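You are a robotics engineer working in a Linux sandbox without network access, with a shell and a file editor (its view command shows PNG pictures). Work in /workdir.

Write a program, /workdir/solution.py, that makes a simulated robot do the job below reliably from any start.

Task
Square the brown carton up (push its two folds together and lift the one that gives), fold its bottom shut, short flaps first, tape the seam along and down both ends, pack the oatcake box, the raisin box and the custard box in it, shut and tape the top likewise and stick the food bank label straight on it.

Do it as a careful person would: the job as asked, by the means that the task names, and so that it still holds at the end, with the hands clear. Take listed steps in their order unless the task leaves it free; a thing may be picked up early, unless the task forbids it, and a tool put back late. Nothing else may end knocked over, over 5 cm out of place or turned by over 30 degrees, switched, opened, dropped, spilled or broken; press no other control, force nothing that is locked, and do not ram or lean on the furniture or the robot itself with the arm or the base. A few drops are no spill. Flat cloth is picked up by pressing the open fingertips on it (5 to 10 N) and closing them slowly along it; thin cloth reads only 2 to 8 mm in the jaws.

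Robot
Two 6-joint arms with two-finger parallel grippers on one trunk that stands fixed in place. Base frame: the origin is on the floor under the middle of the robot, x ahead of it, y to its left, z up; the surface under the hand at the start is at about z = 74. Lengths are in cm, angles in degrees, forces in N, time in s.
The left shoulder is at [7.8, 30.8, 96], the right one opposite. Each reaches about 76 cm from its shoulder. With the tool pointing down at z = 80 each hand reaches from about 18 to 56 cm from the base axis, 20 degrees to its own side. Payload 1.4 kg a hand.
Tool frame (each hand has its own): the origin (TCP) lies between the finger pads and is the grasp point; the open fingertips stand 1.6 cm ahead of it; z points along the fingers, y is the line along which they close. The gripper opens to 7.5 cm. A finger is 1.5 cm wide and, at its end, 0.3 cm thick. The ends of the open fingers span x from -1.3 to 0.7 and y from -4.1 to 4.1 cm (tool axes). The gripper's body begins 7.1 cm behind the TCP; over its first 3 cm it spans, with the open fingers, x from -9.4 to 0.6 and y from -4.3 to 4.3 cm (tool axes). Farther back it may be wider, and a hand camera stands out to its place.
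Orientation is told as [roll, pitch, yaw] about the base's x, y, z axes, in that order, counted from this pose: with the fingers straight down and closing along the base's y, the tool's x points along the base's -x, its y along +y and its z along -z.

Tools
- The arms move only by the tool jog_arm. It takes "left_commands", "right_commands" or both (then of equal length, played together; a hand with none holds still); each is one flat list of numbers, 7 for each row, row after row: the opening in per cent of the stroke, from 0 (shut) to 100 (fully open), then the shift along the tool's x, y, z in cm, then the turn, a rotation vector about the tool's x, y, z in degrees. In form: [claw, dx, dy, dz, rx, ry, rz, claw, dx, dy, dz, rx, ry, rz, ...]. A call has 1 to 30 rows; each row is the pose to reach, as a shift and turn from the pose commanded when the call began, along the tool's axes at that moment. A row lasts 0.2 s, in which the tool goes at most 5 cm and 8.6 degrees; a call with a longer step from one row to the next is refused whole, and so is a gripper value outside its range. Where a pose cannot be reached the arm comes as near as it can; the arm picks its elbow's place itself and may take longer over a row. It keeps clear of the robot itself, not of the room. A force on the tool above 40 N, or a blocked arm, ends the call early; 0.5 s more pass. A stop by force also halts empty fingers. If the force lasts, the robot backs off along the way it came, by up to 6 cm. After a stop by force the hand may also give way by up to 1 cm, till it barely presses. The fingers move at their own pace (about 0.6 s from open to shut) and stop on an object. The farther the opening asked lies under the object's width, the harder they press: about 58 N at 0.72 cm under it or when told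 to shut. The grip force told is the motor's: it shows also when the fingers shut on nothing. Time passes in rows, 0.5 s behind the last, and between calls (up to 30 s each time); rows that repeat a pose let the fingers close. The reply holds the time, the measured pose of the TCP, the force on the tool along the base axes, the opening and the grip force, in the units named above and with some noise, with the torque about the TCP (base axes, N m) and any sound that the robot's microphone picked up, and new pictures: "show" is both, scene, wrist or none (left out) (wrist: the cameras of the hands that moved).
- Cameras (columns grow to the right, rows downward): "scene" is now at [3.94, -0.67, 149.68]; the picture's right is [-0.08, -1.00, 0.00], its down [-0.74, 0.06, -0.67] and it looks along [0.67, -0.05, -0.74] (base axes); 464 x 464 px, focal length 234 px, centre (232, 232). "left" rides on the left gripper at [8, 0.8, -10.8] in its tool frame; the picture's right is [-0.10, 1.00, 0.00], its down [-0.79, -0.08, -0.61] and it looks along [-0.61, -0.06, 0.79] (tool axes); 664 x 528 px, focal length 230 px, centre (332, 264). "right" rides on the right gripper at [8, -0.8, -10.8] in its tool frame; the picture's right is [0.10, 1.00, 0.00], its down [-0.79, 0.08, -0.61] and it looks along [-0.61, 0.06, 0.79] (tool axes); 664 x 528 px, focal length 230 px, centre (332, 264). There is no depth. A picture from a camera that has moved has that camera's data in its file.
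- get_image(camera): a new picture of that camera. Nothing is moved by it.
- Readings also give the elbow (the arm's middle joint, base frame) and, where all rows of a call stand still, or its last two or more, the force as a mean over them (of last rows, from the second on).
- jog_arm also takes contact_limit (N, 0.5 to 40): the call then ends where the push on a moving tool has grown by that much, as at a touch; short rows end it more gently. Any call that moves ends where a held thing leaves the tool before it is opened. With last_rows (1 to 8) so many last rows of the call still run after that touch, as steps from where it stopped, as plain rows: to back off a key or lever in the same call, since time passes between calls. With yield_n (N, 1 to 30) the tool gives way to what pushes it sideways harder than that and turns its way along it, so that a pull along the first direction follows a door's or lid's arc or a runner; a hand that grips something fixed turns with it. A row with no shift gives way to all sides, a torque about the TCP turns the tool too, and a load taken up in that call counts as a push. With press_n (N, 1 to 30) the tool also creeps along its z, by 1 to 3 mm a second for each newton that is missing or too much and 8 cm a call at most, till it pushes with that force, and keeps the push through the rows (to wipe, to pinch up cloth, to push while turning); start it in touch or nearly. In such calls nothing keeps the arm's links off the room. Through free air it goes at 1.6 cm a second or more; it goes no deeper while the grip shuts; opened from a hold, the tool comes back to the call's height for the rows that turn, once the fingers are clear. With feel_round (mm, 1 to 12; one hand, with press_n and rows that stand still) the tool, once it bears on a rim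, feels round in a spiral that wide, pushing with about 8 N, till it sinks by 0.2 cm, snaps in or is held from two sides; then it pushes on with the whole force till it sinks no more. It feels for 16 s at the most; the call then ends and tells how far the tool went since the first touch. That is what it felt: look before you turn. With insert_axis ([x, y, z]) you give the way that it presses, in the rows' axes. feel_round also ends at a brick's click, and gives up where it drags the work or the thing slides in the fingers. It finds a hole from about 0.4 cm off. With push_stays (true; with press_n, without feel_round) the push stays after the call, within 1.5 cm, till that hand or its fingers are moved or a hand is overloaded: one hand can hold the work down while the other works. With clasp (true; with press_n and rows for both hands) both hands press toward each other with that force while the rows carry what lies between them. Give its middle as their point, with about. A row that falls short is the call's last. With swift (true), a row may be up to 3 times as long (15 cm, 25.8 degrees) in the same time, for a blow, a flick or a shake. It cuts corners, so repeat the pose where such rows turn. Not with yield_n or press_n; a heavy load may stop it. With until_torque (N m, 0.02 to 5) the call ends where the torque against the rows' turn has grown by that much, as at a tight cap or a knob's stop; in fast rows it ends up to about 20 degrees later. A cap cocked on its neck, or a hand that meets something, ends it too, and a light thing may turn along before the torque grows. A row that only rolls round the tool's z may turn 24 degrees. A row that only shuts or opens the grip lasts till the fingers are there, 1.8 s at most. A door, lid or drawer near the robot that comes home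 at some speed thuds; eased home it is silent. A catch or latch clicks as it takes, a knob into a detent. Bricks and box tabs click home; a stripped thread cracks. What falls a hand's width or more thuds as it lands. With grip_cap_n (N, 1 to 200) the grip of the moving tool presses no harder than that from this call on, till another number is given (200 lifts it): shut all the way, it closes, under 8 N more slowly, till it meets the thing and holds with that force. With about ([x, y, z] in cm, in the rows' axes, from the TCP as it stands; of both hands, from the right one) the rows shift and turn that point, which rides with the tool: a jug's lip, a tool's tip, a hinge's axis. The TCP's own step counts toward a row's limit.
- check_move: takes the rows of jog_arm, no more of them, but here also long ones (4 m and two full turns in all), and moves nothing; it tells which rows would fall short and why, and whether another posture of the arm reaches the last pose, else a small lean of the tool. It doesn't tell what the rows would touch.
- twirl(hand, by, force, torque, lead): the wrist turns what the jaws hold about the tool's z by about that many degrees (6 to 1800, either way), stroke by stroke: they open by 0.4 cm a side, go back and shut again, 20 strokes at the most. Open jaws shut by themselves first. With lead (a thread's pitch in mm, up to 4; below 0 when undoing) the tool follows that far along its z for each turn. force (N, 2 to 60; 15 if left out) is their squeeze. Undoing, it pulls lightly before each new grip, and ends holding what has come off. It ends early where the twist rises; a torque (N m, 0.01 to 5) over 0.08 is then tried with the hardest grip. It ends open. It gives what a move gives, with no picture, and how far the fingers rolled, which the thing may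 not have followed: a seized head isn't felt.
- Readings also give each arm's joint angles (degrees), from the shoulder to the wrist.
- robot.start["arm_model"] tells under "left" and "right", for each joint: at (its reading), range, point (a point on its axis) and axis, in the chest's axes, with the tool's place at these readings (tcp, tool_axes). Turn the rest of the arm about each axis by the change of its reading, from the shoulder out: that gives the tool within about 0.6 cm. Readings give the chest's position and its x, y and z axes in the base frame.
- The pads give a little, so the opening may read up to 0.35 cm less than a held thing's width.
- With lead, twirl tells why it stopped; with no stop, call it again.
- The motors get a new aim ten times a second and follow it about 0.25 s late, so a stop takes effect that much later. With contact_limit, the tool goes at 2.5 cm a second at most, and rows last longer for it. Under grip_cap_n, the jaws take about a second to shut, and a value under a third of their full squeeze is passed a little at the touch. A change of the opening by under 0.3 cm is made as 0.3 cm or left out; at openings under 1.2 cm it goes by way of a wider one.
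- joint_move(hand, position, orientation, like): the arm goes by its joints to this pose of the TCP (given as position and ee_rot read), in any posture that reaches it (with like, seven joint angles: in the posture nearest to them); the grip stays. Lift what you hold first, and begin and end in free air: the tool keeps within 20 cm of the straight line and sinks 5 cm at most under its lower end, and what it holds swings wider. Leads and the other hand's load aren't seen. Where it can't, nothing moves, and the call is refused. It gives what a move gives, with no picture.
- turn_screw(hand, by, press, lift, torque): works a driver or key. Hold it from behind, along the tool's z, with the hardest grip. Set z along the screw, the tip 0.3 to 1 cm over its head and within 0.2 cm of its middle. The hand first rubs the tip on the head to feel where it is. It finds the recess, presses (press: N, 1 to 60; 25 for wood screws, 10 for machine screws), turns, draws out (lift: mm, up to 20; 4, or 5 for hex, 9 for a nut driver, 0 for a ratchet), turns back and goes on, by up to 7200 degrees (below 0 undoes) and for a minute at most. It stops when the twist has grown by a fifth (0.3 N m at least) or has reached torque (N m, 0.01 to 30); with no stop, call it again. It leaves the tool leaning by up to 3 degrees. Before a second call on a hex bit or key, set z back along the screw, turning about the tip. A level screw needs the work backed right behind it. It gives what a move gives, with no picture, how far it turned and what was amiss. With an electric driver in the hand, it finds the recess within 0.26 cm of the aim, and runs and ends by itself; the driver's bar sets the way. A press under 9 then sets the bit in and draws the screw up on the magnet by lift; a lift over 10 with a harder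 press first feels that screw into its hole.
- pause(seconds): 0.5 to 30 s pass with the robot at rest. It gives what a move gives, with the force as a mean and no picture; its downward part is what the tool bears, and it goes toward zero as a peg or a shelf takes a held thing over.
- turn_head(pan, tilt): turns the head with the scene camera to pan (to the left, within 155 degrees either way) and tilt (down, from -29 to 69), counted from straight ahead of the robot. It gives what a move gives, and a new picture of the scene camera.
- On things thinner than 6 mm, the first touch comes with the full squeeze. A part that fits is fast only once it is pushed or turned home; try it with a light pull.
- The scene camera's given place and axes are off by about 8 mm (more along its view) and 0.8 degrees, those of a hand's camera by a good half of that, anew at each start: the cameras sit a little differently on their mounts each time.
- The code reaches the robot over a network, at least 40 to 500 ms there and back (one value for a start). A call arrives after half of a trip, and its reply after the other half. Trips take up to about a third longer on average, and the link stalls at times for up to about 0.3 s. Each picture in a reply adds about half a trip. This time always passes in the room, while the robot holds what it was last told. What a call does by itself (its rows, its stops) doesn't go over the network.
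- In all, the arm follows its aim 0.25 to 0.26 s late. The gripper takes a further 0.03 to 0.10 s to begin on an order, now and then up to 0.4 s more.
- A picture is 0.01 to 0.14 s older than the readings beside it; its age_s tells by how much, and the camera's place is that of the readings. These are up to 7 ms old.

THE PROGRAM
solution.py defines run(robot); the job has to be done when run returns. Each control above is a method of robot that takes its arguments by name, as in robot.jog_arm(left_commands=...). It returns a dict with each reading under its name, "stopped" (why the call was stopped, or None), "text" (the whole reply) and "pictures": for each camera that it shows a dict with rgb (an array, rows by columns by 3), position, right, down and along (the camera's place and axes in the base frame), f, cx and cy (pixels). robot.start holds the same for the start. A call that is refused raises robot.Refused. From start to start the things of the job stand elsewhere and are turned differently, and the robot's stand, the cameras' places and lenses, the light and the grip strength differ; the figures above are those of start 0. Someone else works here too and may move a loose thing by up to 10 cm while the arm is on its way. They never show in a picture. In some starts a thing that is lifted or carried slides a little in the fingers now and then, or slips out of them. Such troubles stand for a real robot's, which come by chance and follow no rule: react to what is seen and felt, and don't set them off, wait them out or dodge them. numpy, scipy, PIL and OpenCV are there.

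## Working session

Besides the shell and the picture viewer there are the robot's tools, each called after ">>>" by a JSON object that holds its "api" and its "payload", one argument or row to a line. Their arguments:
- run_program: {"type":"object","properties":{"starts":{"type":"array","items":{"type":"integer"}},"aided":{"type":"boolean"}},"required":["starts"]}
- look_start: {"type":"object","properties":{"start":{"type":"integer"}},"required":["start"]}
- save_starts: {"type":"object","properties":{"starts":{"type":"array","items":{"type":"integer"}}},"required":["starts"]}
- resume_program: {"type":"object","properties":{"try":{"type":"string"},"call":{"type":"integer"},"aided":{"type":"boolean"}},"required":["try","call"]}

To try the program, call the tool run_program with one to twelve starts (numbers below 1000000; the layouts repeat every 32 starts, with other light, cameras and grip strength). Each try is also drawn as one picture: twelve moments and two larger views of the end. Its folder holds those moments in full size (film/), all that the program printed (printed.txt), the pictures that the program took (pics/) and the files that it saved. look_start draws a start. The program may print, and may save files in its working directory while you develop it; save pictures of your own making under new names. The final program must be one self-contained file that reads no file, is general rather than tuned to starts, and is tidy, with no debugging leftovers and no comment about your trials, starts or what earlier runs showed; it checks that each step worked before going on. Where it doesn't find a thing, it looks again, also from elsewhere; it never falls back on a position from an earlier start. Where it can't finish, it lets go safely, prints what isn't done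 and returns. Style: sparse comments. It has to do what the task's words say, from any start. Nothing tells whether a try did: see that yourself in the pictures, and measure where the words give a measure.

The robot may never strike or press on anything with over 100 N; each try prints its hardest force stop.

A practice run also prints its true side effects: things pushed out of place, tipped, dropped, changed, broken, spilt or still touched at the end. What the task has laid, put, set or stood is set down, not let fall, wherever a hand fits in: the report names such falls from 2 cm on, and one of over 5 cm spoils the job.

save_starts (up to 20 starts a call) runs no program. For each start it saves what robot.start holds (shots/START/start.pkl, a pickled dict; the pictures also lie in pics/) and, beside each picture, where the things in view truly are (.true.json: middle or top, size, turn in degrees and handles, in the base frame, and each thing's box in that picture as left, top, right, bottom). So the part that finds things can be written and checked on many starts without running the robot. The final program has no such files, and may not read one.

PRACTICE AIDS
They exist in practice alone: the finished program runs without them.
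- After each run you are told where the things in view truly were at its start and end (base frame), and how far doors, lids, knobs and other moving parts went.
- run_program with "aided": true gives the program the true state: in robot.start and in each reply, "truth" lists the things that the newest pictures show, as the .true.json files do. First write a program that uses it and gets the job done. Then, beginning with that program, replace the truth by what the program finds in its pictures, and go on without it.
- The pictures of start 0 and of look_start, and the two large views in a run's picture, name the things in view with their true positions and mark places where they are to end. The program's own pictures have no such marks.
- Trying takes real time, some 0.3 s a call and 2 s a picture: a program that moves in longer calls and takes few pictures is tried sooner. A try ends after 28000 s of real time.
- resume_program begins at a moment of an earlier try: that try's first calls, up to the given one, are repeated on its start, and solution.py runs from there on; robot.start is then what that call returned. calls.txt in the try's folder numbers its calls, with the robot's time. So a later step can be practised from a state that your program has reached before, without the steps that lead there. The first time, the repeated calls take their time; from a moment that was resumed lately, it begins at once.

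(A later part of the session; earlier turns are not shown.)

```bash
cd /workdir && wc src/*.py && sed -n 1,420p src/job.py
```

```text
   240   1413  11097 src/bot.py
    60    612   4362 src/dev.py
   471   3384  24805 src/eyes.py
    67    627   4527 src/fake.py
   914   5512  48498 src/job.py
   173    957   6016 src/kin.py
    12     80    667 src/main.py
   205   1601   9704 src/poses.py
     6     24    288 src/x1.py
     1      5     18 src/x2.py
  2149  14215 109982 total


# ---------------------------------------------------------------- looking and recovering

class Worker(Body):
    def __init__(self, robot):
        super().__init__(robot)
        self.table = Block((65, -10, TABLE - 10), 0, (90, 150, 10))
        self.things, self.packed, self.put_down = {}, [], None
        self.form, self.hinge, self.limp = FLAT_FORM, UPTURNED, True
        self.label = self.gun_home = self.feeder_home = self.holder = None
        pictures = robot.start['pictures']
        self.white = {hand: table_shade(View(pictures[hand]))[1] for hand in HANDS}
        self.mount = {hand: find_hand_mount(pictures[hand], self.white[hand], self.arm[hand]) for hand in HANDS}

    def blocks(self, *without):
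        return [self.table] + [b for name, b in self.things.items() if name not in without]

    def slack(self, hand, aims, *without):
        """The least room, in cm, that these aims leave to the joints' limits and to things not meant to be touched."""
        least = np.inf
        for aim in aims:
            q, margin = aim.joints(hand)
            if margin < 0:
                return margin - 10
            s = balls(hand, q, (aim.grip or 0) * 0.075)
            asked = balls(hand, q + give(hand, q, aim.p, aim.f)) if aim.f.any() else s
            least = min(least, margin / 3, off_plate(s), off_plate(asked), *(b.gap(s) for b in self.blocks(*without)[1:]))
        return least

    def go(self, left=None, right=None, **options):
        if not self.move(left, right, **options):
            raise Trouble('an arm was stopped')

    def one(self, hand, aims, **options):
        self.go(**{hand: aims}, **options)

    def both(self, aims, **options):
        self.go(*map(aims, HANDS), **options)

    def leave(self, hand):
        way, self.arm[hand].way_out = self.arm[hand].way_out, []
        self.one(hand, way, step=1.5)

    def wait(self, seconds):
        self.take(self.robot.pause(seconds=seconds))

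    def look(self):
        view = View(self.robot.get_image(camera='scene')['pictures']['scene'], self.mount['scene'])
        arms = np.vstack([self.shape(h, ik(h, arm.p, arm.R)[0]) for h, arm in self.arm.items()])
        self.sight = Sight(view, table_shade(view)[0], arms)
        return self.sight

    def peer(self, hand):
        """A look through a hand's camera, with the dark fingers left out."""
        sight = Sight(View(self.robot.get_image(camera=hand)['pictures'][hand], self.mount[hand]), self.white[hand])
        arm = self.arm[hand]
        wedge = sight.area([arm.point(A(0.7, s * (arm.width / 2 + y), z)) for s in (1, -1) for y, z in ((1, 2.4), (6, -6), (6, -13))])
        sight.seen = 1 - cv2.dilate(cv2.medianBlur(fingers(sight.shade), 15), KERNEL) * wedge
        return sight

    def seek(self, name, finder):
        """Finds a thing in the newest picture, or else from other places."""
        found = finder(self.sight)
        for pan, tilt in ((25, 62), (-25, 62)):
            if found is None:
                self.take(self.robot.turn_head(pan=pan, tilt=tilt))
                found = finder(self.look())
                self.take(self.robot.turn_head(**HEAD))
        for hand in HANDS:
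            if found is None:
                self.travel(**{hand: LOOKOUT[hand]})
                found = finder(self.peer(hand))
                self.rest()
        if found is None:
            raise Trouble(f'the {name} is not to be seen as it should be')
        return found

    def survey(self):
        self.rest()
        self.look()
        for name in BOXES:
            if name not in self.packed:
                self.things[name] = self.seek(name, lambda sight: sight.box(name, self.top))
        self.things['gun'] = self.seek('tape gun', lambda sight: sight.gun(self.top))
        self.find_label(self.label is None)
        note(self, 'survey')

    def find_label(self, needed):
        def finder(sight):
            return sight.label(Block((self.edge + 36, self.side - 50, TABLE), 0, (36, 100, 5)))

        self.label = self.seek('label', finder) if needed else finder(self.sight) or self.label
        self.things['feeder'] = Block(self.label.at(1.4), self.label.yaw, (14.2, 12, 7.6))

    def likeliest(self, sight, forms, guesses=()):
        fits = [(sight.card(self.top, self.things.get('gun'), form, guess), form) for form, guess in zip_longest(forms, guesses)]
        return max((f for f in fits if f[0] and f[0].fit > 0.88), key=lambda f: f[0].fit, default=None)

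    def find_carton(self, *forms):
        """Surveys the table and finds the carton in the form it last had, or in the likeliest of those given."""
        self.survey()
        self.things['carton'], self.form = self.seek('carton', lambda sight: self.likeliest(sight, forms or [self.form]))
        note(self, 'carton')
        return self.things['carton']

    def expect(self, place, form=None):
        self.form = form or self.form
        self.things['carton'] = Block(place.foot, place.yaw, self.form.size)

    def unmoved(self, name, old, new, within):
        note(self, 'unmoved', name, new and (new.foot - old.foot)[:2], new and round(wrap(new.yaw - old.yaw, 180), 1), getattr(new, 'fit', ''))
        if new is None or norm(new.foot - old.foot) > within or abs(wrap(new.yaw - old.yaw, 180)) > 5 * within:
            raise Trouble(f'the {name} has moved')
        return new

    def confirm_carton(self):
        carton = self.things['carton']
        self.unmoved('carton', carton, self.look().card(self.top, self.things.get('gun'), self.form, carton), 1.6)

    def back_off(self):
        """Sets down what a hand still holds and takes both hands clear."""
        for hand, arm in self.arm.items():
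            if arm.width < 1 and arm.load:
                arm.held = arm.load = self.put_down = None
            way, arm.way_out, arm.loose = arm.way_out, [], arm.loose and self.holder is not None
            if not way and norm(arm.p - REST[hand].p) > 4:
                grip = arm.grip if arm.held is not None or arm.grip < 5 and arm.width < 0.15 else min(100, arm.width / 0.075 + 30)
                here = Aim(arm.p, arm.R, TCP, grip=grip)
                backward = -arm.R[:, 2] * (arm.held is None)
                options = [here.but(by) for by in (backward * 5 + Z * 3, backward * 2 + Z * 5, Z * 5, Z * 2)]
                way = [here, next((aim for aim in options if self.slack(hand, [aim], *self.things) > 0), here)]
            if way:
                self.move(**{hand: way}, step=1.2)
        for _ in range(3):
            try:
                return self.put_down and self.put_down()
            except Trouble as trouble:
                print(f'setting down: {trouble}')

    def attempt(self, step, *args, tries=6):
        for left in reversed(range(tries)):
            try:
                return step(*args)
            except Trouble as trouble:
                print(f'{step.__name__}: {trouble}')
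                self.back_off()
                if not left:
                    raise


# ---------------------------------------------------------------- the job

class Job(Worker):
    def begin(self):
        self.rest()
        self.mount['scene'] = find_mount(self.take(self.robot.turn_head(**HEAD))['pictures']['scene'])
        self.edge, self.side = self.look().table()
        self.top = Block((self.edge + 26, self.side - 63, TABLE), 0, (52, 126, 5))
        self.find_carton()

    def make_room(self):
        """Eases the label feeder back a little where it leaves the carton too little room."""
        for _ in range(3):
            self.find_carton()
            label, self.feeder_home = self.label, self.feeder_home or self.label
            by = min(56 - self.things['feeder'].corners()[:, 0].min(), 4 - norm(label.foot - self.feeder_home.foot))
            if by < 0.7:
                return
            way = (-3, 4), (-2.5, -5.7), (1, -5.7), (3.2, -5.7)
            ways = [(hand, [label_aim(label, hand, *at, 0, tilt) for at in way]) for hand in HANDS for tilt in (56, 52)]
            hand, way = max(ways, key=lambda way: min(self.slack(*way, 'feeder'), 2))
            arm, along = self.arm[hand], label.W @ X
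            self.travel(**{hand: way[0]})
            self.one(hand, way[1:3], step=2)
            self.steady(hand)
            arm.way_out = way[2::-1]
            self.one(hand, way[3], step=0.6)
            start, push, moved = arm.point(), 7, 0
            while push < 26 and moved < by - 0.4:
                self.one(hand, way[3].but(along * moved, p=start, f=along * push - Z * 2), step=0.5)
                gained = (arm.point() - start) @ along - moved
                push, moved = push + np.clip(3 - 3.5 * gained, -3, 2.5), moved + gained
                note(self, 'feeder', 'food bank label', moved, push)
            self.leave(hand)

    @property
    def spot(self):
        """Where the carton is worked on."""
        limit = self.things['feeder'].corners()[:, 0].min() - 15
        return Block((max(min(39, limit), self.edge + 9), -1, TABLE), 0, self.form.size)

    # ------------------------------------------------------------ boxes

    @property
    def verge(self):
        """How far to the left the boxes have to lie to be out of the way."""
        return min(25.5, self.side - 21)

    def grasps(self, name, options):
        box, rated = self.things[name], []
        for grasp in options:
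            aims = [box_aim(box, grasp, up, 100) for up in (0, 5)]
            if min(aim.joints('left')[1] for aim in aims) > 3:
                room = min(self.slack('left', aims[:1], name), 0.5)
                rated.append((abs(grasp[0]) * 3 + abs(grasp[1]) / 2 + abs(grasp[2]) * 2 - room * 25, room, grasp))
        return [grasp for _, room, grasp in sorted(rated) if room > -0.8]

    def lift_box(self, name, grasp):
        box = self.things[name]
        self.travel(box_aim(box, grasp, 5, 100))
        self.go(box_aim(box, grasp, 3.2))
        box = blend(box, self.unmoved(name, box, self.peer('left').box(name, Block(box.foot, 0, (24, 24, 4))), 2.4), 0.9)
        self.go(box_aim(box, grasp, 2.8))
        self.steady('left')
        self.go(box_aim(box, grasp), step=1)
        if self.left.p[2] > self.left.aim.point(TCP)[2] + 1:
            raise Trouble(f'a finger came down on the {name}')
        self.go(box_aim(box, grasp, grip=0), hold=5, grip_cap_n=12)
        note(self, 'box', name, self.left.width)
        if abs(self.left.width - box.size[1]) > 0.7:
            raise Trouble(f'missed the {name}')
        del self.things[name]
        aim = self.left.aim
        along = aim.R.T @ box.W
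        self.left.held = np.array([[*(aim.at + along @ A(x, 0, 2)), 3] for x in np.linspace(-1, 1, 3) * (box.size[0] / 2 - 2)])
        self.left.load, self.put_down = (1.2, aim.at), lambda: self.set_box(name, box, grasp)
        self.go(box_aim(box, grasp, 5.5), step=2)

    def release(self, by):
        self.left.held = self.left.load = self.put_down = None
        self.go(self.left.aim.but(grip=min(100, (self.left.width + by) / 0.075)), hold=3)

    def set_box(self, name, place, grasp):
        self.travel(box_aim(place, grasp, 5.5))
        self.go([box_aim(place, grasp, 1.5), box_aim(place, grasp, -0.2)], step=1.2)
        self.release(1.7)
        self.things[name] = place
        self.go(box_aim(place, grasp, 5))

    def parking(self, name, grasp, handy):
        """A free place at the left for a box held so; if handy, one where an upright hand can take it again."""
        box, level = self.things[name], (grasp[0], grasp[1], 0, grasp[3])
        others = self.blocks(name)[1:] + [Block((50, self.verge - 42, TABLE), 0, (70, 80, 5))]
        places = [Block((x, y, TABLE), yaw, box.size) for x in np.arange(max(self.edge + 4.5, 27), 64, 1.5)
                  for y in np.arange(self.side - 4.5, self.verge + 2.5, -1) for yaw in (0, 90, 180, -90)]
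        for place in sorted(places, key=lambda b: b.foot[0] - b.foot[1] + abs(wrap(b.yaw - box.yaw)) / 40):
            rim = place.rim()
            if rim[:, 0].min() < self.edge + 1.5 or rim[:, 1].max() > self.side - 1.5 or min(b.gap(rim) for b in others) < 2.7:
                continue
            slack = [self.slack('left', [box_aim(place, g, up, 97) for up in (0, 5.5)], name)
                     for g in (level, *pack_grasps(name))]
            if slack[0] > 0.5 and (not handy or max(slack[1:]) > 1):
                return place, level
        return None

    def park(self, name):
        options = [(shift, pitch, side, turn) for turn in (0, 180) for shift in (0, 2, -2)
                   for pitch in range(-50, 51, 10) for side in (0, 8, -8, 16, -16, 24, -24)]
        for handy, grasp in product((True, False), self.grasps(name, options)[:6]):
            found = self.parking(name, grasp, handy)
            if found:
                self.lift_box(name, grasp)
                self.set_box(name, *found)
                return True
        return False

    def clear_table(self):
        zone = Block((50, self.verge - 40, TABLE), 0, (70, 80, 5))
        for _ in range(6):
            self.find_carton()
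            names = [name for name in BOXES if name in self.things and zone.gap(self.things[name].rim()) < 0]
            if not names:
                return
            if not any(self.park(name) for name in sorted(names, key=lambda name: -self.things[name].foot[1])):
                break
        raise Trouble('no way to move the boxes aside')

    # ------------------------------------------------------------ squaring up

    def opening_slack(self, flat):
        swept = Block(flat.at(0, 6), flat.yaw, (25.2, 49.4, 15))
        room = min(spacing(b, swept) for name, b in self.things.items() if name != 'carton')
        room = min(room, flat.at(-14, 6)[0] - self.edge, flat.corners()[:, 0].min() - self.edge + 2)
        if room < 0:
            return room - 3
        tube = Block(flat.at(0, 7.6), flat.yaw, TUBE)
        feel, hold = pin_aims(flat)
        right = [raise_aim(flat, 0.2, a, out) for a, out in ((0, 2.5), (45, 0), (90, 0), (140, 0))]
        right += [upend_aim(tube, 0, *more, grip=100) for more in ((45, -2.5), (27, 2.5, 0))]
        return min(room, self.slack('right', right, 'carton'), self.slack('left', [feel.but(Z * 5, f=Z * 0), feel, hold], 'carton'))

    def flat_place(self, flat):
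        places = [Block((x, y, TABLE), yaw, FLAT) for x in np.arange(35, 54, 1.0) for y in range(-26, -3, 2) for yaw in range(-20, 21, 5)]
        places.sort(key=lambda b: norm(b.foot - flat.foot) + abs(b.yaw - flat.yaw) / 6 + abs(b.yaw) / 4 + abs(b.foot[1] + 13) / 3)
        best = -np.inf, None
        for place in places:
            best = max(best, (self.opening_slack(place), place), key=lambda b: b[0])
            if best[0] > 1.2:
                break
        return best

    def drag(self, flat, place):
        self.travel(*(drag_aim(flat, h, 6) for h in HANDS))
        self.confirm_carton()
        self.both(lambda h: drag_aim(flat, h, 0.2), step=1.5)
        z = {h: self.arm[h].point()[2] - TABLE for h in HANDS}
        way = [blend(flat, place, t) for t in np.linspace(0, 1, 5)]
        pull = {h: unit(drag_aim(place, h, 0).p - drag_aim(flat, h, 0).p + 1e-3) * 3 - Z * 6 for h in HANDS}
        self.both(lambda h: [drag_aim(flat, h, z[h], -Z * 6)] + [drag_aim(b, h, z[h], pull[h]) for b in way], step=1.2)
        self.both(lambda h: [drag_aim(place, h, z[h], -Z * 3), drag_aim(place, h, z[h]), drag_aim(place, h, 6)])
        self.expect(place)

    def lay_out(self):
        """Slides the flat carton to where both hands can open it."""
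        for _ in range(3):
            flat = self.things['carton']
            slack, place = self.flat_place(flat)
            note(self, 'lay', place.foot, place.yaw, slack, self.opening_slack(flat))
            if self.opening_slack(flat) > min(slack - 0.5, 0.7) and abs(flat.yaw) < 22:
                return
            self.drag(flat, place)
            self.find_carton()

    def pin(self, flat):
        """Gets the left fingertip onto the lower layer; returns the table's height as the right one reads it."""
        def aim(x, z, press=0):
            return feel.but(flat.W @ A(x + 1.6, 0, z), f=-Z * press)

        (feel, hold), over = pin_aims(flat), raise_aim(flat, 0, 0, 2.5)
        self.travel(aim(-1.6, 5), over.but(Z * 8))
        self.confirm_carton()
        self.go(aim(-1.6, -0.8), over.but(-Z * 0.6), step=1.2)
        z, floor = (self.arm[h].point()[2] - TABLE for h in HANDS)
        self.go(aim(-1.6, z, 11))
        bare, x, up = self.left.point()[2], 1.0, np.interp(flat.foot[1], [-24, -16], [0.3, 0.45])
        for _ in range(5):
            self.left.way_out = [aim(x, z + 0.7), aim(x - 2.5, z + 2), aim(x - 2.5, 7)]
            self.go([aim(x - 2.6, z + up + 0.4), aim(x - 1.8, z + up), aim(x, z + up)], step=0.5)
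            height = self.left.point()[2] - TABLE - z
            self.go(aim(x, z + 0.35, 11))
            thickness = self.left.point()[2] - bare
            note(self, 'pin', height, thickness)
            if 0.12 < thickness < 0.55:
                hold = hold.but(p=self.left.aim.p)
                self.go(hold, turn=3)
                self.left.way_out = [hold.but(flat.W @ A(*by), f=Z * 0) for by in ((0, 0, 0.4), (-2, 0, 1.7), (-3, 0, 7))]
                note(self, 'pinned', hold.f)
                return floor
            self.go([aim(x, z + 2), aim(x - 2.6, z + 2)], step=1)
            x, up = x + 0.8 * (thickness < 0.55), up - height + (0.7 if thickness < 0.55 else 0.85)
        raise Trouble('found no hold on the lower layer')

    def see_fold(self, flat):
        """The carton's outline when flat, and how far its wall stands up, with the hands on it."""
        guesses = flat, Block(flat.at(0, 7.6), flat.yaw, TUBE)
        carton, self.form = self.likeliest(self.look(), (FLAT_FORM, TUBE_FORM), guesses) or (None, self.form)
        if carton is None:
            raise Trouble('lost sight of the carton')
        self.things['carton'] = carton
        note(self, 'carton')
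        return unfolded(carton, self.form)

    def square_up(self):
        flat, angle = unfolded(self.find_carton(FLAT_FORM, TUBE_FORM), self.form)
        if angle > 85:
            return
        if self.form is FLAT_FORM:
            self.lay_out()
            flat = self.things['carton']
        floor = self.pin(flat)
        flat, angle = self.see_fold(flat)
        self.go(right=[raise_aim(flat, floor + 0.25, max(angle - 20, 0), out) for out in (2, -2.4)], step=0.6)
        touch = (self.right.aim.p - self.right.point()) @ flat.W @ Y - 2 if angle < 5 else 0
        note(self, 'under', touch)
        self.go(right=[raise_aim(flat, floor, max(a, angle - 20), touch * (1 - a / 90), 6 if a < 5 else 4.5)
                       for a in (0, 3, 10, 20, 30, 45, 60)], step=1.2)
        note(self, 'raised')
        if self.see_fold(flat)[1] < 40:
            raise Trouble('the fold did not come up')
        bend = 139
        for _ in range(3):
            self.go(right=[raise_aim(flat, floor, a, 0, 4) for a in np.linspace(75, bend, 6)], step=1.2)
            note(self, 'bent', bend)
            self.wait(8)
            self.go(right=[raise_aim(flat, floor, a, 1) for a in (bend - 10, 112, 100)] + [raise_aim(flat, floor, 88, 5)], step=1.5)
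            angle = self.see_fold(flat)[1]
            if not 55 < angle < 88:
                break
            bend = min(bend + (91 - angle) * 1.5, 152)
        self.go(right=self.right.aim.but((0, -3, 3)))
        self.leave('left')
        if unfolded(self.find_carton(FLAT_FORM, TUBE_FORM), self.form)[1] < 84:
            raise Trouble('the carton is not square')

    def tip_up(self, lying, spot):
        """Takes the lying carton by its upper near flap, draws it upright and carries it to the spot."""
        near = Block(lying.at(spot.foot[0] - lying.at(lying.size[0] / 2 + WIDE)[0]), lying.yaw, lying.size)
        goal = Block(spot.at(-lying.size[0] / 2 - WIDE - 1), spot.yaw, lying.size)
        way = [upend_aim(lying, 0, 50, -3, grip=100).but((0, -3, 2)), upend_aim(lying, 0, 45, -2.5, 0, 100), upend_aim(lying, 0, up=0, grip=100)]
        self.travel(right=way[0])
        self.confirm_carton()
        self.right.way_out, self.right.loose = way[::-1], True
        self.go(right=way[1:], step=2)
        self.go(right=[upend_aim(lying, 0, up=0, grip=45), upend_aim(lying, 10, grip=32), upend_aim(lying, 20, grip=20)], step=1.5)
        self.go(right=upend_aim(lying, 20), hold=4, grip_cap_n=20)
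        note(self, 'pinched', self.right.width)
        if not 0.1 < self.right.width < 1:
            raise Trouble('missed the flap')
        self.right.way_out, self.right.loose = [upend_aim(near, 70, 55, -4, grip=100)], False
        self.go(right=[upend_aim(blend(lying, near, min((a - 20) / 40, 1)), a, up=a / 55) for a in range(27, 91, 9)], step=2, turn=3)
        note(self, 'stood')
        self.right.way_out = []
        start, end = (upend_aim(place, 90, up=2.6) for place in (near, goal))
        self.go(right=[start, end.but(Y * np.clip(end.p[1] - start.p[1], -2, 2)), end], step=1.2, turn=3)
        note(self, 'carried')
        self.go(right=[upend_aim(goal, 90, up=0.3), upend_aim(goal, 90, up=0.3, grip=50)], step=1, hold=2)
        self.go(right=[upend_aim(goal, 90, 60, -5, grip=70), upend_aim(goal, 90, 50, -6, grip=70).but((-2, -3, 0))], step=1.5)

    def stand_up(self, hinge, form):
```

```bash
cd /workdir && sed -n 421,920p src/job.py
```

```text
        def lying():
            carton = self.find_carton(form, upright)
            right = upright if self.sight.open_above(carton) else form
            if self.form is not right:
                self.find_carton(right)
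            return self.things['carton'] if right is form else None

        upright = standing(hinge, 0, 0, 0)
        for _ in range(4):
            carton = lying()
            if carton is None:
                self.hinge = hinge
                return
            if abs(carton.yaw) > 20 or self.slack('right', [upend_aim(carton, 0, up=0, grip=100)], 'carton') < -0.5:
                self.swing(A(max(43, self.edge + 14), -4, TABLE), -carton.yaw, True)
            else:
                self.tip_up(carton, self.spot)
                self.expect(self.spot, upright)
        raise Trouble('the carton did not stand up')

    # ------------------------------------------------------------ moving the carton

    def clasp(self, aim, force):
        """Brings both fingertips onto opposite walls; returns how far out of their aims they bear."""
        self.travel(*(aim(h, 3.5, 0).but(Z * 2.5) for h in HANDS))
        self.confirm_carton()
        self.both(lambda h: aim(h, 1.5, 0), step=2)
        self.steady(*HANDS)
        self.both(lambda h: [aim(h, 0, 0), aim(h, -0.3, min(force, 4))], step=0.7)
        out = np.mean([(self.arm[h].point() - aim(h, 0, 0).p) @ (aim(h, 1, 0).p - aim(h, 0, 0).p) for h in HANDS])
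        note(self, 'clasp', round(out, 2))
        if abs(out) > 1.2:
            raise Trouble('the fingers did not meet the walls')
        return out

    def swing(self, goal, turn, lying=False):
        """Holds two opposite walls between shut fingertips, slides the carton and turns it as far as the arms allow."""
        def aim(h, out, f, t=0, up=0):
            centre = carton.foot + (goal - carton.foot) * t + Z * ((LYING[2] if lying else self.hinge) - 2.8 + up)
            return clasp_aim(centre, way + by * t, reach, h, 40 if carton.size[2] < self.hinge + 6 else 48, out, f, lead * (t > 0))

        carton = self.things['carton']
        pairs = [(90 + wrap(carton.yaw + offset, 180), reach) for offset, reach in ((0, LONG), (90, WIDE))[:2 - lying]]
        strokes = [(np.clip(way + turn, 45, 135) - way, way, reach) for way, reach in pairs if abs(way - 90) < 53 or lying]
        by, way, reach = min(strokes, key=lambda s: abs(turn - s[0]))
        lead, force = np.clip(by / 5, -1, 1) * (0.3 + 0.55 * len(self.packed)), 2.5 if self.limp else 5 + 0.7 * len(self.packed)
        out = self.clasp(aim, force)
        self.both(lambda h: [aim(h, out, force, t) for t in np.linspace(0, 1, 9)], step=1, hold=1)
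        note(self, 'swung')
        self.both(lambda h: [aim(h, out, 0, 1), aim(h, 2, 0, 1), aim(h, 2.5, 0, 1, 3)], step=1)
        self.expect(Block(goal, carton.yaw + by, carton.size))

    def shove(self, by):
        """Pushes the carton away, or draws it nearer, by the two ends of a long wall."""
        carton, way = self.things['carton'], np.sign(by)
        goal = Block(carton.foot + X * by, 0, carton.size)
        self.travel(*(shove_aim(carton, h, way, 3).but((0, 2 * SIDE[h], 2)) for h in HANDS))
        self.confirm_carton()
        self.both(lambda h: shove_aim(carton, h, way, 1.5), step=2)
        self.steady(*HANDS)
        push = X * way * 0.5 * len(self.packed)
        self.both(lambda h: [shove_aim(place, h, way).but(f=push) for place in (carton, goal)], step=0.7, hold=1)
        self.both(lambda h: [shove_aim(goal, h, way, 1.5), shove_aim(goal, h, way, 2).but((0, 4 * SIDE[h], 3))], step=1.5)
        self.expect(goal)

    def position(self, place=None, taped_end=False):
        """Brings the standing carton square onto its place; if asked, with its taped end to the left."""
        for _ in range(9):
            carton, goal = self.find_carton(), (place or self.spot).foot
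            turn, off = -carton.yaw, carton.foot - goal
            if taped_end and self.sight.taped(carton, self.hinge + 0.3, -1) > self.sight.taped(carton, self.hinge + 0.3, 1) + 0.3:
                turn = (turn + 200) % 360 - 20 if abs(turn) < 20 else wrap(turn + 180)
            if abs(turn) > 8 or abs(off[1]) > 3:
                self.swing(goal, turn)
            elif not max(-1.6, self.edge + 8 - goal[0]) < off[0] < np.clip(42 - goal[0], 1.6, 3):
                self.shove(-off[0])
            else:
                return carton
        raise Trouble('the carton does not come into place')

    def topple(self):
        """Lets the shut carton down on its far side, pivoting between two fingertips."""
        def aim(h, out, f, angle=0):
            return topple_aim(carton, edge, h, angle, out, f)

        carton = self.find_carton(standing(UPTURNED))
        if self.sight.taped(carton, UPTURNED + 0.3, 1) < 0.3:
            return
        carton, edge = self.position(), self.spot.at(-6)
        out = self.clasp(aim, 6)
        self.both(lambda h: [aim(h, out, 6, a) for a in range(0, 91, 10)], step=1, hold=2)
        note(self, 'toppled')
        self.both(lambda h: [aim(h, out, 0, 90), aim(h, 2, 0, 90), aim(h, 3.5, 0, 90).but(Z * 3)], step=1)
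        self.expect(Block(edge + X * LYING[0] / 2, 0, LYING), LYING_FORM)
        carton = self.find_carton(LYING_FORM)
        if self.sight.taped(carton, LYING[2], 1) > 0.3:
            raise Trouble('the carton did not tip over')

    # ------------------------------------------------------------ flaps

    def touch_flaps(self, aims, confirm=True):
        """Brings fingertips onto flaps; aims gives their poses by how far off the card they are."""
        self.travel(**aims(3))
        if confirm:
            self.confirm_carton()
        self.go(**aims(1.5))
        self.steady(*aims(0))
        self.go(**aims(0), step=1)

    def crease(self, carton, long, hands, angles, brace=None):
        """Folds flaps, matching the fingers' push to how far they lag; a hand that braces the carton feels it slide."""
        others = {h: arm.aim.but(p=arm.point()) for h, arm in self.arm.items() if h not in hands and arm.aim.f.any()}
        push, resist, slide, down, across = 5.5 if long else 4, 0, 0, dict.fromkeys(hands, 0), carton.W @ X
        for angle in angles:
            for _ in range(5 if angle < 70 else 3):
                aims = {h: flap_aim(carton, self.hinge, h, long, angle, 0, push, down[h]) for h in hands}
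                sideways = sum(aim.f for aim in aims.values()) * (0.6, 0.6, 0) + across * resist
                self.go(**{h: aim.but(across * np.clip(slide, -1, 1)) for h, aim in aims.items()},
                        **{h: aim.but(f=aim.f - sideways) for h, aim in others.items()}, step=1)
                slide = (self.arm[brace].point() - others[brace].p) @ across if brace else 0
                off = {h: self.arm[h].point(aim.at) - aim.p - across * slide for h, aim in aims.items()}
                lag = np.mean([flap_axes(carton, h, long, angle)[0] @ off[h] for h in hands])
                note(self, 'crease' if long else 'crs', angle, round(lag, 2), round(push, 1), round(resist, 1), A(*down.values()), 'brown carton')
                push, resist = np.clip(push + 1.8 * lag, 2, 12 if long else 7), np.clip(resist + 2 * slide, -5, 5)
                for h in hands:
                    down[h] = np.clip(down[h] + 1.5 * (off[h][2] - lag * sin(angle)), -2 * max(cos(angle), 0), 3)
                if lag < 0.45:
                    break
            if not -5 < lag < 2:
                raise Trouble('a flap does not follow the finger')

    def leave_flaps(self, carton, long, angles):
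        self.go(**{h: [flap_aim(carton, self.hinge, h, long, a, 1.5) for a in np.linspace(angle - 12, 45, 5)] for h, angle in angles.items()}, step=1.5)

    def fold_short(self):
        """Bends the short flaps well past level, so that they stay down; boxes inside stop the right one."""
        carton, before = self.position(), self.form
        deep = ['left'] if self.packed else HANDS
        self.touch_flaps(lambda out: {h: flap_aim(carton, self.hinge, h, False, 0, out) for h in HANDS})
        self.crease(carton, False, HANDS, (14, 24, 34, 46, 60, 75, 92))
        self.crease(carton, False, deep, (110, 130, 147, 159))
        self.wait(4)
        self.leave_flaps(carton, False, {h: 159 if h in deep else 92 for h in HANDS})
        self.both(lambda h: flap_aim(carton, self.hinge, h, False, 40, 4), step=2)
        note(self, 'short')
        self.find_carton(standing(self.hinge, 90, 0, 0), before)
        if self.form is before:
            raise Trouble('a short flap still stands')
        self.limp = False

    def long_flaps(self):
        """Finds the carton, and by how much each hand's flap is folded: the near one is the left hand's."""
        forms = {standing(self.hinge, 90, near, far): far for near, far in product((0, 25, 53), repeat=2)}
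        carton = self.find_carton(*forms)
        note(self, 'flaps', self.sight.near_flap(carton, self.hinge), forms[self.form])
        return {'left': self.sight.near_flap(carton, self.hinge), 'right': forms[self.form]}

    def fold_far(self, carton, start):
        """The right hand folds the empty carton's far flap while the left one braces the near wall."""
        def flap(*more):
            return flap_aim(carton, self.hinge, 'right', True, *more)

        def wall(*more):
            return flap_aim(carton, self.hinge, 'left', True, 0, *more).but(carton.W @ A(0, -5, -7.3))

        self.touch_flaps(lambda out: {'left': wall(out), 'right': flap(start, out)})
        self.go(wall(0, 1))
        self.crease(carton, True, ['right'], [a for a in LONG_STEPS if a > start], 'left')
        self.go(wall(0), flap(90, 0, 9))
        self.wait(4)
        self.leave_flaps(carton, True, {'right': 90})
        self.go(wall(3), self.right.aim.but((-1, -6, 3)), step=2)

    def fold_near(self, carton, start):
        """The left hand folds the near flap while the right one holds the carton down by the far one."""
        def press(z, f=0):
            return Aim(carton.at(2.8 + min(z, 3) ** 2 / 9, -4, self.hinge + z), carton.W @ lean(90, 32), f=-Z * f, grip=0)

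        self.touch_flaps(lambda out: {'left': flap_aim(carton, self.hinge, 'left', True, start, out + 0.7), 'right': press(4 + out)})
        self.go(right=[press(2, 3), press(0.4, 8), press(0.4, 15)], step=1)
        self.crease(carton, True, ['left'], [a for a in LONG_STEPS if a > start], 'right')
        self.go(flap_aim(carton, self.hinge, 'left', True, 90, 0, 9), press(0.4, 9))
        self.wait(4)
        self.leave_flaps(carton, True, {'left': 90})
        self.go(self.left.aim.but((0, 3, 3)), [press(0.4), press(7), press(7).but(-Y * 5)], step=1.5)

    def fold_packed(self, carton, start):
        """The right hand keeps its short flap down under the near flap; the left then steadies the carton on that one."""
        def flap(hand):
            return lambda out: {hand: flap_aim(carton, self.hinge, hand, True, start[hand], out)}

        def short(*more):
            return flap_aim(carton, self.hinge, 'right', False, *more).but(carton.W @ X * 2.6, R=carton.W @ lean(90, 32), at=TIP, grip=0)

        aside = Block(carton.at(0, 5), carton.yaw, carton.size)
        self.touch_flaps(lambda out: {**flap('left')(out), 'right': short(45, out)})
        self.go(right=[short(70, 0, 2), short(95, 0, 11)], step=1)
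        self.crease(carton, True, ['left'], [a for a in LONG_STEPS[:8] if a > start['left']])
        self.go(right=[short(85), short(50, 3), short(30, 5)], step=1.5)
        self.crease(carton, True, ['left'], LONG_STEPS[8:])
        self.leave_flaps(carton, True, {'left': 90})
        self.go([flap_aim(aside, self.hinge, 'left', True, *more) for more in ((45, 1.5), (56,), (74, 0, 3), (90, 0, 11))], step=1.2)
        self.touch_flaps(flap('right'), False)
        self.crease(carton, True, ['right'], [a for a in LONG_STEPS if a > start['right']])
        self.go(flap_aim(aside, self.hinge, 'left', True, 90, 0, 9), flap_aim(carton, self.hinge, 'right', True, 90, 0, 9))
        self.wait(4)
        self.leave_flaps(carton, True, {'right': 90})
        self.leave_flaps(aside, True, {'left': 90})
        self.go(self.left.aim.but((0, 3, 4)), self.right.aim.but((-1, -6, 3)))

    def fold_long(self):
        for _ in range(4):
            folded = self.long_flaps()
            if min(folded.values()) > 30:
                return
            carton, start = self.position(), {h: np.clip(angle - 12, 0, 40) for h, angle in folded.items()}
            if self.packed:
                self.fold_packed(carton, start)
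            elif folded['right'] < 30:
                self.fold_far(carton, start['right'])
            else:
                self.fold_near(carton, start['left'])
            note(self, 'short')
        raise Trouble('a long flap still stands')

    def hold(self, carton):
        """Presses both long flaps shut under the left hand's open jaws."""
        above = carton.size[2] - self.hinge
        self.travel(hold_aim(carton, self.hinge, above + 3))
        self.confirm_carton()
        self.steady('left')
        self.go([hold_aim(carton, self.hinge, min(z, above), f) for z, f in ((4, 0), (2, 3), (0.4, 8), (0.4, 15))], step=1)
        note(self, 'held')
        if abs(self.left.point()[2] - self.left.aim.p[2]) > 1.3:
            raise Trouble('the flaps do not lie flat')
        self.things['carton'] = Block(carton.foot, carton.yaw, (*carton.size[:2], self.hinge + 0.3))

    # ------------------------------------------------------------ tape

    def confirm_gun(self, gun):
        return self.unmoved('tape gun', gun, self.peer('right').gun(Block(gun.at(6), 0, (36, 36, 6))), 2.5)

    def swivel_gun(self, to):
        """Slides and turns the gun on the table toward a place, as far as the wrist allows."""
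        def within_reach(t, turn):
            return all(swivel_aim(blend(gun, to, k, 360), turn).joints('right')[1] > 2 for k in np.linspace(0, t, 9))

        gun = self.things['gun']
        share, turn = next((way for way in product((1, 0.75, 0.5, 0.25), (0, 180)) if within_reach(*way)), (0, 0))
        if not share:
            raise Trouble('the tape gun is out of reach')
        way = [blend(gun, to, t, 360) for t in np.linspace(0, share, 5)]
        self.travel(right=swivel_aim(gun, turn, 8, 100))
        self.confirm_gun(gun)
        self.go(right=swivel_aim(gun, turn), step=2)
        self.go(right=swivel_aim(gun, turn, 0, 0), hold=3, grip_cap_n=200)
        if not 1.5 < self.right.width < 3.6:
            raise Trouble('missed the tape gun')
        self.go(right=[swivel_aim(place, turn, 0.5) for place in way] + [swivel_aim(way[-1], turn)], step=1, turn=3)
        self.go(right=swivel_aim(way[-1], turn, 0, 100), hold=2)
        self.go(right=swivel_aim(way[-1], turn, 8))
        self.things['gun'] = way[-1]
        self.survey()

    def gun_slack(self, gun):
        return self.slack('right', [gun_aim(gun, up) for up in (0, 8)], 'gun')

    def gun_station(self, gun):
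        """The nearest place for the gun where the hand can take it the way it tapes with."""
        places = [Gun(gun.foot + (x, y, 0), yaw) for x, y, yaw in product(range(-10, 7, 2), range(-10, 11, 2), range(20, 61, 5))]
        others = self.blocks('gun')[1:] + [Block(self.spot.foot, 0, (40, 54, 10))]
        for place in sorted(places, key=lambda g: norm(g.at(9.5) - gun.at(9.5)) + abs(g.yaw - gun.yaw) / 6):
            if place.at(-9)[0] > self.edge and self.gun_slack(place) > 3.5 and min(b.gap(place.rim()) for b in others) > 2:
                return place
        raise Trouble('no place to take the tape gun from')

    def ready_gun(self):
        self.survey()
        self.gun_home = self.gun_home or self.things['gun']
        for _ in range(4):
            if self.gun_slack(self.things['gun']) < 1:
                self.swivel_gun(self.gun_station(self.things['gun']))

    def stow_gun(self):
        """Leaves the gun as it was found."""
        for _ in range(3):
            self.survey()
            gun, home = self.things['gun'], self.gun_home
            if norm(gun.at(9.5) - home.at(9.5)) < 2 and abs(gun.yaw - home.yaw) < 10:
                return
            self.swivel_gun(home)
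        raise Trouble('the tape gun is not back in its place')

    def take_gun(self):
        gun = self.things['gun']
        self.travel(right=gun_aim(gun, 8))
        self.go(right=gun_aim(gun, 3.5))
        seen = self.confirm_gun(gun)
        self.go(right=gun_aim(seen, 3))
        self.steady('right')
        self.go(right=gun_aim(seen), step=1.2)
        self.go(right=gun_aim(seen, grip=0), hold=4, grip_cap_n=200)
        note(self, 'gun', self.right.width)
        if not 1.5 < self.right.width < 3.6:
            raise Trouble('missed the tape gun')
        place = seen if self.gun_slack(gun) > 2 else self.gun_station(gun)
        del self.things['gun']
        self.right.held = np.column_stack([(GUN_BALLS[:, :3] - HANDLE) @ GUN_GRIP, GUN_BALLS[:, 3]])
        self.right.load, self.put_down = (4.5, GUN_GRIP.T @ X * 8), lambda: self.set_gun(place)
        self.go(right=gun_aim(seen, 10, 0), step=2)
        note(self, 'gunup', 'red tape gun', self.right.p)
        return place

    def set_gun(self, place):
        self.travel(right=gun_aim(place, 9, 0), step=3, turn=6)
        note(self, 'gundown', 'red tape gun', self.right.p, self.right.width)
        self.go(right=[gun_aim(place, 3, 0), gun_aim(place, 0.5, 0)], step=1.2)
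        self.right.held = self.right.load = self.put_down = None
        self.go(right=gun_aim(place, 0.2, 0), step=1)
        self.go(right=gun_aim(place, 0.2), hold=3)
        self.things['gun'] = place
        self.go(right=gun_aim(place, 8), step=2)

    def run_tape(self, carton):
        """Lays tape up the right end wall and along the seam to just past its middle."""
        def aim(*more):
            return roller_aim(carton, self.hinge, roller, *more)

        def roll(y, z, fy=0, fz=0, **options):
            self.go(hold_aim(carton, self.hinge, 0.4, 15, 0.6 * fy), aim(y, z, fy, fz), step=0.7, **options)
            at = carton.W.T @ (self.right.point(roller) - carton.at(z=self.hinge))
            note(self, 'roll', round(y, 1), round(z, 1), fy, fz, at)
            return at[1:]

        roller, low, off = GUN_GRIP.T @ (ROLLER - HANDLE), max(-6.5, 5 - self.hinge), -LONG - 5
        self.travel(right=aim(off, 4.2), step=3, turn=6)
        self.steady('right')
        sight = self.peer('left')
        seen = sight.roller(carton, self.hinge, off)
        note(self, 'roller', seen is not None and seen - self.right.point(roller), float(sight.dbg))
        if seen is None:
            raise Trouble('the tape gun sits askew in the hand')
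        roller = self.right.R.T @ (seen - self.right.p)
        self.go(right=aim(off + 0.7, low), step=2)
        self.steady('right')
        self.right.way_out = [aim(off, 0), aim(off - 1, 5)]
        for y in np.arange(off + 3, off + 9, 0.8):
            wall = roll(y, low, hold=1)[0]
            if y - wall > 1.3:
                break
        else:
            raise Trouble('the roller did not meet the wall')
        pressed = min(roll(wall, low, 6.5)[0], wall + 1)
        roll(pressed, low, 6.5)
        roll(pressed, -1, 6.5)
        for z in np.arange(-0.2, 4.5, 0.6):
            y, top = roll(wall, z, 2.5)
            if y > wall + 1.8:
                break
        else:
            raise Trouble('the roller did not get over the edge')
        top = min(top, 1.6)
        roll(wall + 2.8, top - 0.3, 0, -2)
        for y in (2.6, 2.4):
            top = roll(wall + y, top - 0.3, 0, -7.5)[1] + 0.2
        if top < -0.7:
            raise Trouble('the roller slipped off the edge')
        self.right.way_out = []
        roll(wall + 14.4, top, 0.9, -7.5)
        self.go(right=[aim(wall + 14.4, top), aim(wall + 13, top + 4), aim(wall + 4, top + 6)], step=1.2)

    def tape_end(self, second):
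        self.ready_gun()
        carton = self.position(taped_end=second)
        self.hold(carton)
        place = self.take_gun()
        self.run_tape(carton)
        self.set_gun(place)
        self.go([hold_aim(carton, self.hinge, 0.4), hold_aim(carton, self.hinge, 5)], step=1.2)
        self.travel(REST['left'], inspect_aim(carton, self.hinge))
        down, before = self.peer('right').tape_down(carton, self.hinge), self.form
        carton = self.find_carton(standing(self.hinge), before)
        along = min(self.sight.taped(carton, self.hinge + 0.3, side) for side in (-1, 1)[:1 + second])
        note(self, 'taped', along, down)
        if along < 0.9 or down < 3:
            self.expect(carton, before)
            raise Trouble('the tape does not cover the seam and the end')
        self.expect(carton, standing(self.hinge))

    # ------------------------------------------------------------ packing

    def pack(self, name):
        self.position()
        options = pack_grasps(name)
        if not self.grasps(name, options) and self.park(name):
            self.position()
        if not self.grasps(name, options):
            raise Trouble(f'no hold on the {name}')
        carton = self.things['carton']
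        aims = pack_way(carton, BOXES[name], len(self.packed))
        self.lift_box(name, self.grasps(name, options)[0])
        self.travel(aims[0], step=3)
        self.steady('left')
        self.confirm_carton()
        for i, aim in enumerate(aims[1:]):
            self.left.way_out = aims[i::-1]
            self.go(aim, step=1.2)
            note(self, 'pack', name)
        short = self.left.p[2] - aims[-1].p[2]
        if len(self.packed) == 1 and short > 1.2:  # a finger stands on the first box: edge that one aside
            self.go([aims[-1].but(carton.W @ A(x, 0, short + z)) for x, z in ((0, 0), (-1.8, 0), (-1.8, 0.8), (0, 0.8))] + aims[-1:], step=0.8)
            note(self, 'pack', name, 'aside')
        self.release(1)
        self.leave('left')
        note(self, 'pack', name)
        if not self.peer('left').patches(name, Block(carton.foot, carton.yaw, (15, 22, 8)), 8, 2):
            raise Trouble(f'the {name} is not in the carton')
        self.packed.append(name)

    # ------------------------------------------------------------ label

    def take_label(self):
        """Pinches the end that overhangs the feeder and peels the label off; returns the hand and its tilt."""
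        def rating(hand, tilt):
            way = [label_aim(label, hand, *at, 50, tilt) for at in ((-3, 2), (1.4, -0.7), (2.3, 0.7), (-2, 12))]
            return min(self.slack(hand, way, 'feeder'), 2.5) - tilt / 50

        self.find_label(True)
        label = self.label
        hand, tilt = max(product(HANDS, (48, 55, 62, 68)), key=lambda way: rating(*way) - (way[1] < 55))
        self.travel(**{hand: label_aim(label, hand, -3, 2, 50, tilt)})
        label = self.unmoved('label', label, self.peer(hand).label_again(label, self.arm[hand].R), 2.5)
        self.one(hand, label_aim(label, hand, -1.2, 0.9, 50, tilt))
        self.steady(hand)
        self.one(hand, label_aim(label, hand, 1.4, -0.7, 50, tilt), step=1)
        self.arm[hand].loose = True
        self.one(hand, label_aim(label, hand, 1.8, -0.1, 12, tilt), hold=2)
        self.one(hand, label_aim(label, hand, 2.3, 0.7, 0, tilt), hold=5, grip_cap_n=15)
        note(self, 'pinch', hand, tilt, 'food bank label')
        self.one(hand, [label_aim(label, hand, 1.7, 4, 0, tilt), label_aim(label, hand, -2, 12, 0, tilt)], step=1.5)
        self.arm[hand].held = np.array([[0, 0, 4, 4], [0, 1.5 * SIDE[hand], 8.5, 4]])
        return hand, tilt

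    def stick_label(self):
        limit = self.things['feeder'].corners()[:, 0].min() - 21
        carton = self.position(Block((max(min(39, limit), self.edge + 9, 33), -1, TABLE), 0, LABEL))
        hand, tilt = self.holder = self.holder or self.take_label()
        other, s = HANDS[hand == 'left'], SIDE[hand]
        hover, goal = (Block(carton.at(x, s * y, UPRIGHT + 0.2), carton.yaw, LABEL) for x, y in ((-2.5, 5), (2.6, 0)))
        self.travel(**{hand: stick_aim(hover, hand, tilt, -3, 11)})
        self.steady(hand)
        self.confirm_carton()
        end = Block(hover.at(0, -5.5 * s, 3), hover.yaw, LABEL)
        seen = self.sight.label_end(end, s)
        note(self, 'over', 'food bank label', carton.yaw, seen and seen.foot - end.foot, seen and seen.yaw)
        self.arm[hand].held = self.holder = None
        if seen is None:
            self.arm[hand].loose = False
            raise Trouble('the label is not in the hand')
        place = goal
        self.one(hand, stick_aim(place, hand, tilt, -3, 10.5))
        self.steady(hand)
        self.one(hand, [stick_aim(place, hand, tilt, -9.7 * (1 - cos(a)), 0.7 + 9.7 * sin(a)) for a in (48, 36, 24, 12, 0)], step=0.8)
        note(self, 'laid', 'food bank label')
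        self.travel(**{other: rub_aim(goal, other, 0, 4, 5)})
        self.one(other, [rub_aim(goal, other, 0, *more) for more in ((3.8, 0), (3.8, 0, 6), (3.8, 1), (0.3, 1.5), (0.3, 0), (0.3, 0, 9))], step=1)
        self.one(hand, stick_aim(place, hand, tilt, 0.3, 1.2, 20), hold=3)
        self.one(hand, [stick_aim(place, hand, tilt, 4.5, 1.2, 20), stick_aim(place, hand, tilt, 12, 6, 20)], step=0.8)
        self.arm[hand].loose = False
        self.one(other, [rub_aim(goal, other, 0, 0.3, up) for up in (0, 1.5, 6)], step=1.5)

    def smooth_label(self):
        """Presses the label down all over, and checks that it lies straight."""
        carton = self.position()
        label = self.sight.stuck_label(carton, Block(carton.at(z=UPRIGHT + 0.2), carton.yaw, LABEL))
        note(self, 'done', 'food bank label', carton.yaw, label and label.foot - carton.foot, label and label.yaw)
        if label is None or abs(wrap(label.yaw - carton.yaw, 180)) > 8:
            raise Trouble('the label does not lie straight on the top')
        self.travel(rub_aim(label, 'left', 0, -3.8, 4))
        self.confirm_carton()
        for y, x in product((-3.8, 0, 3.8), (-2.2, 2.2)):
            self.go([rub_aim(label, 'left', x, y, *more) for more in ((1.5,), (0,), (0, 6), (0,), (1.5,))], step=1.5)
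        self.go(self.left.aim.but(Z * 4))

    def plan(self):
        def shut(end):
            return [(f'fold the {end} short flaps', self.fold_short), (f'fold the {end} long flaps', self.fold_long),
                    (f'tape one end of the {end}', self.tape_end, False), (f'tape the other end of the {end}', self.tape_end, True)]

        return [('find the things', self.begin), ('clear the table', self.clear_table), ('make room', self.make_room),
                ('square the carton up', self.square_up), ('stand it on end', self.stand_up, UPTURNED, TUBE_FORM), *shut('bottom'),
                ('tip it over', self.topple), ('stand it upright', self.stand_up, UPRIGHT, LYING_FORM),
                *((f'pack the {name}', self.pack, name) for name in BOXES), *shut('top'),
                ('stick the label on', self.stick_label), ('press the label down', self.smooth_label), ('put the tape gun back', self.stow_gun)]
```

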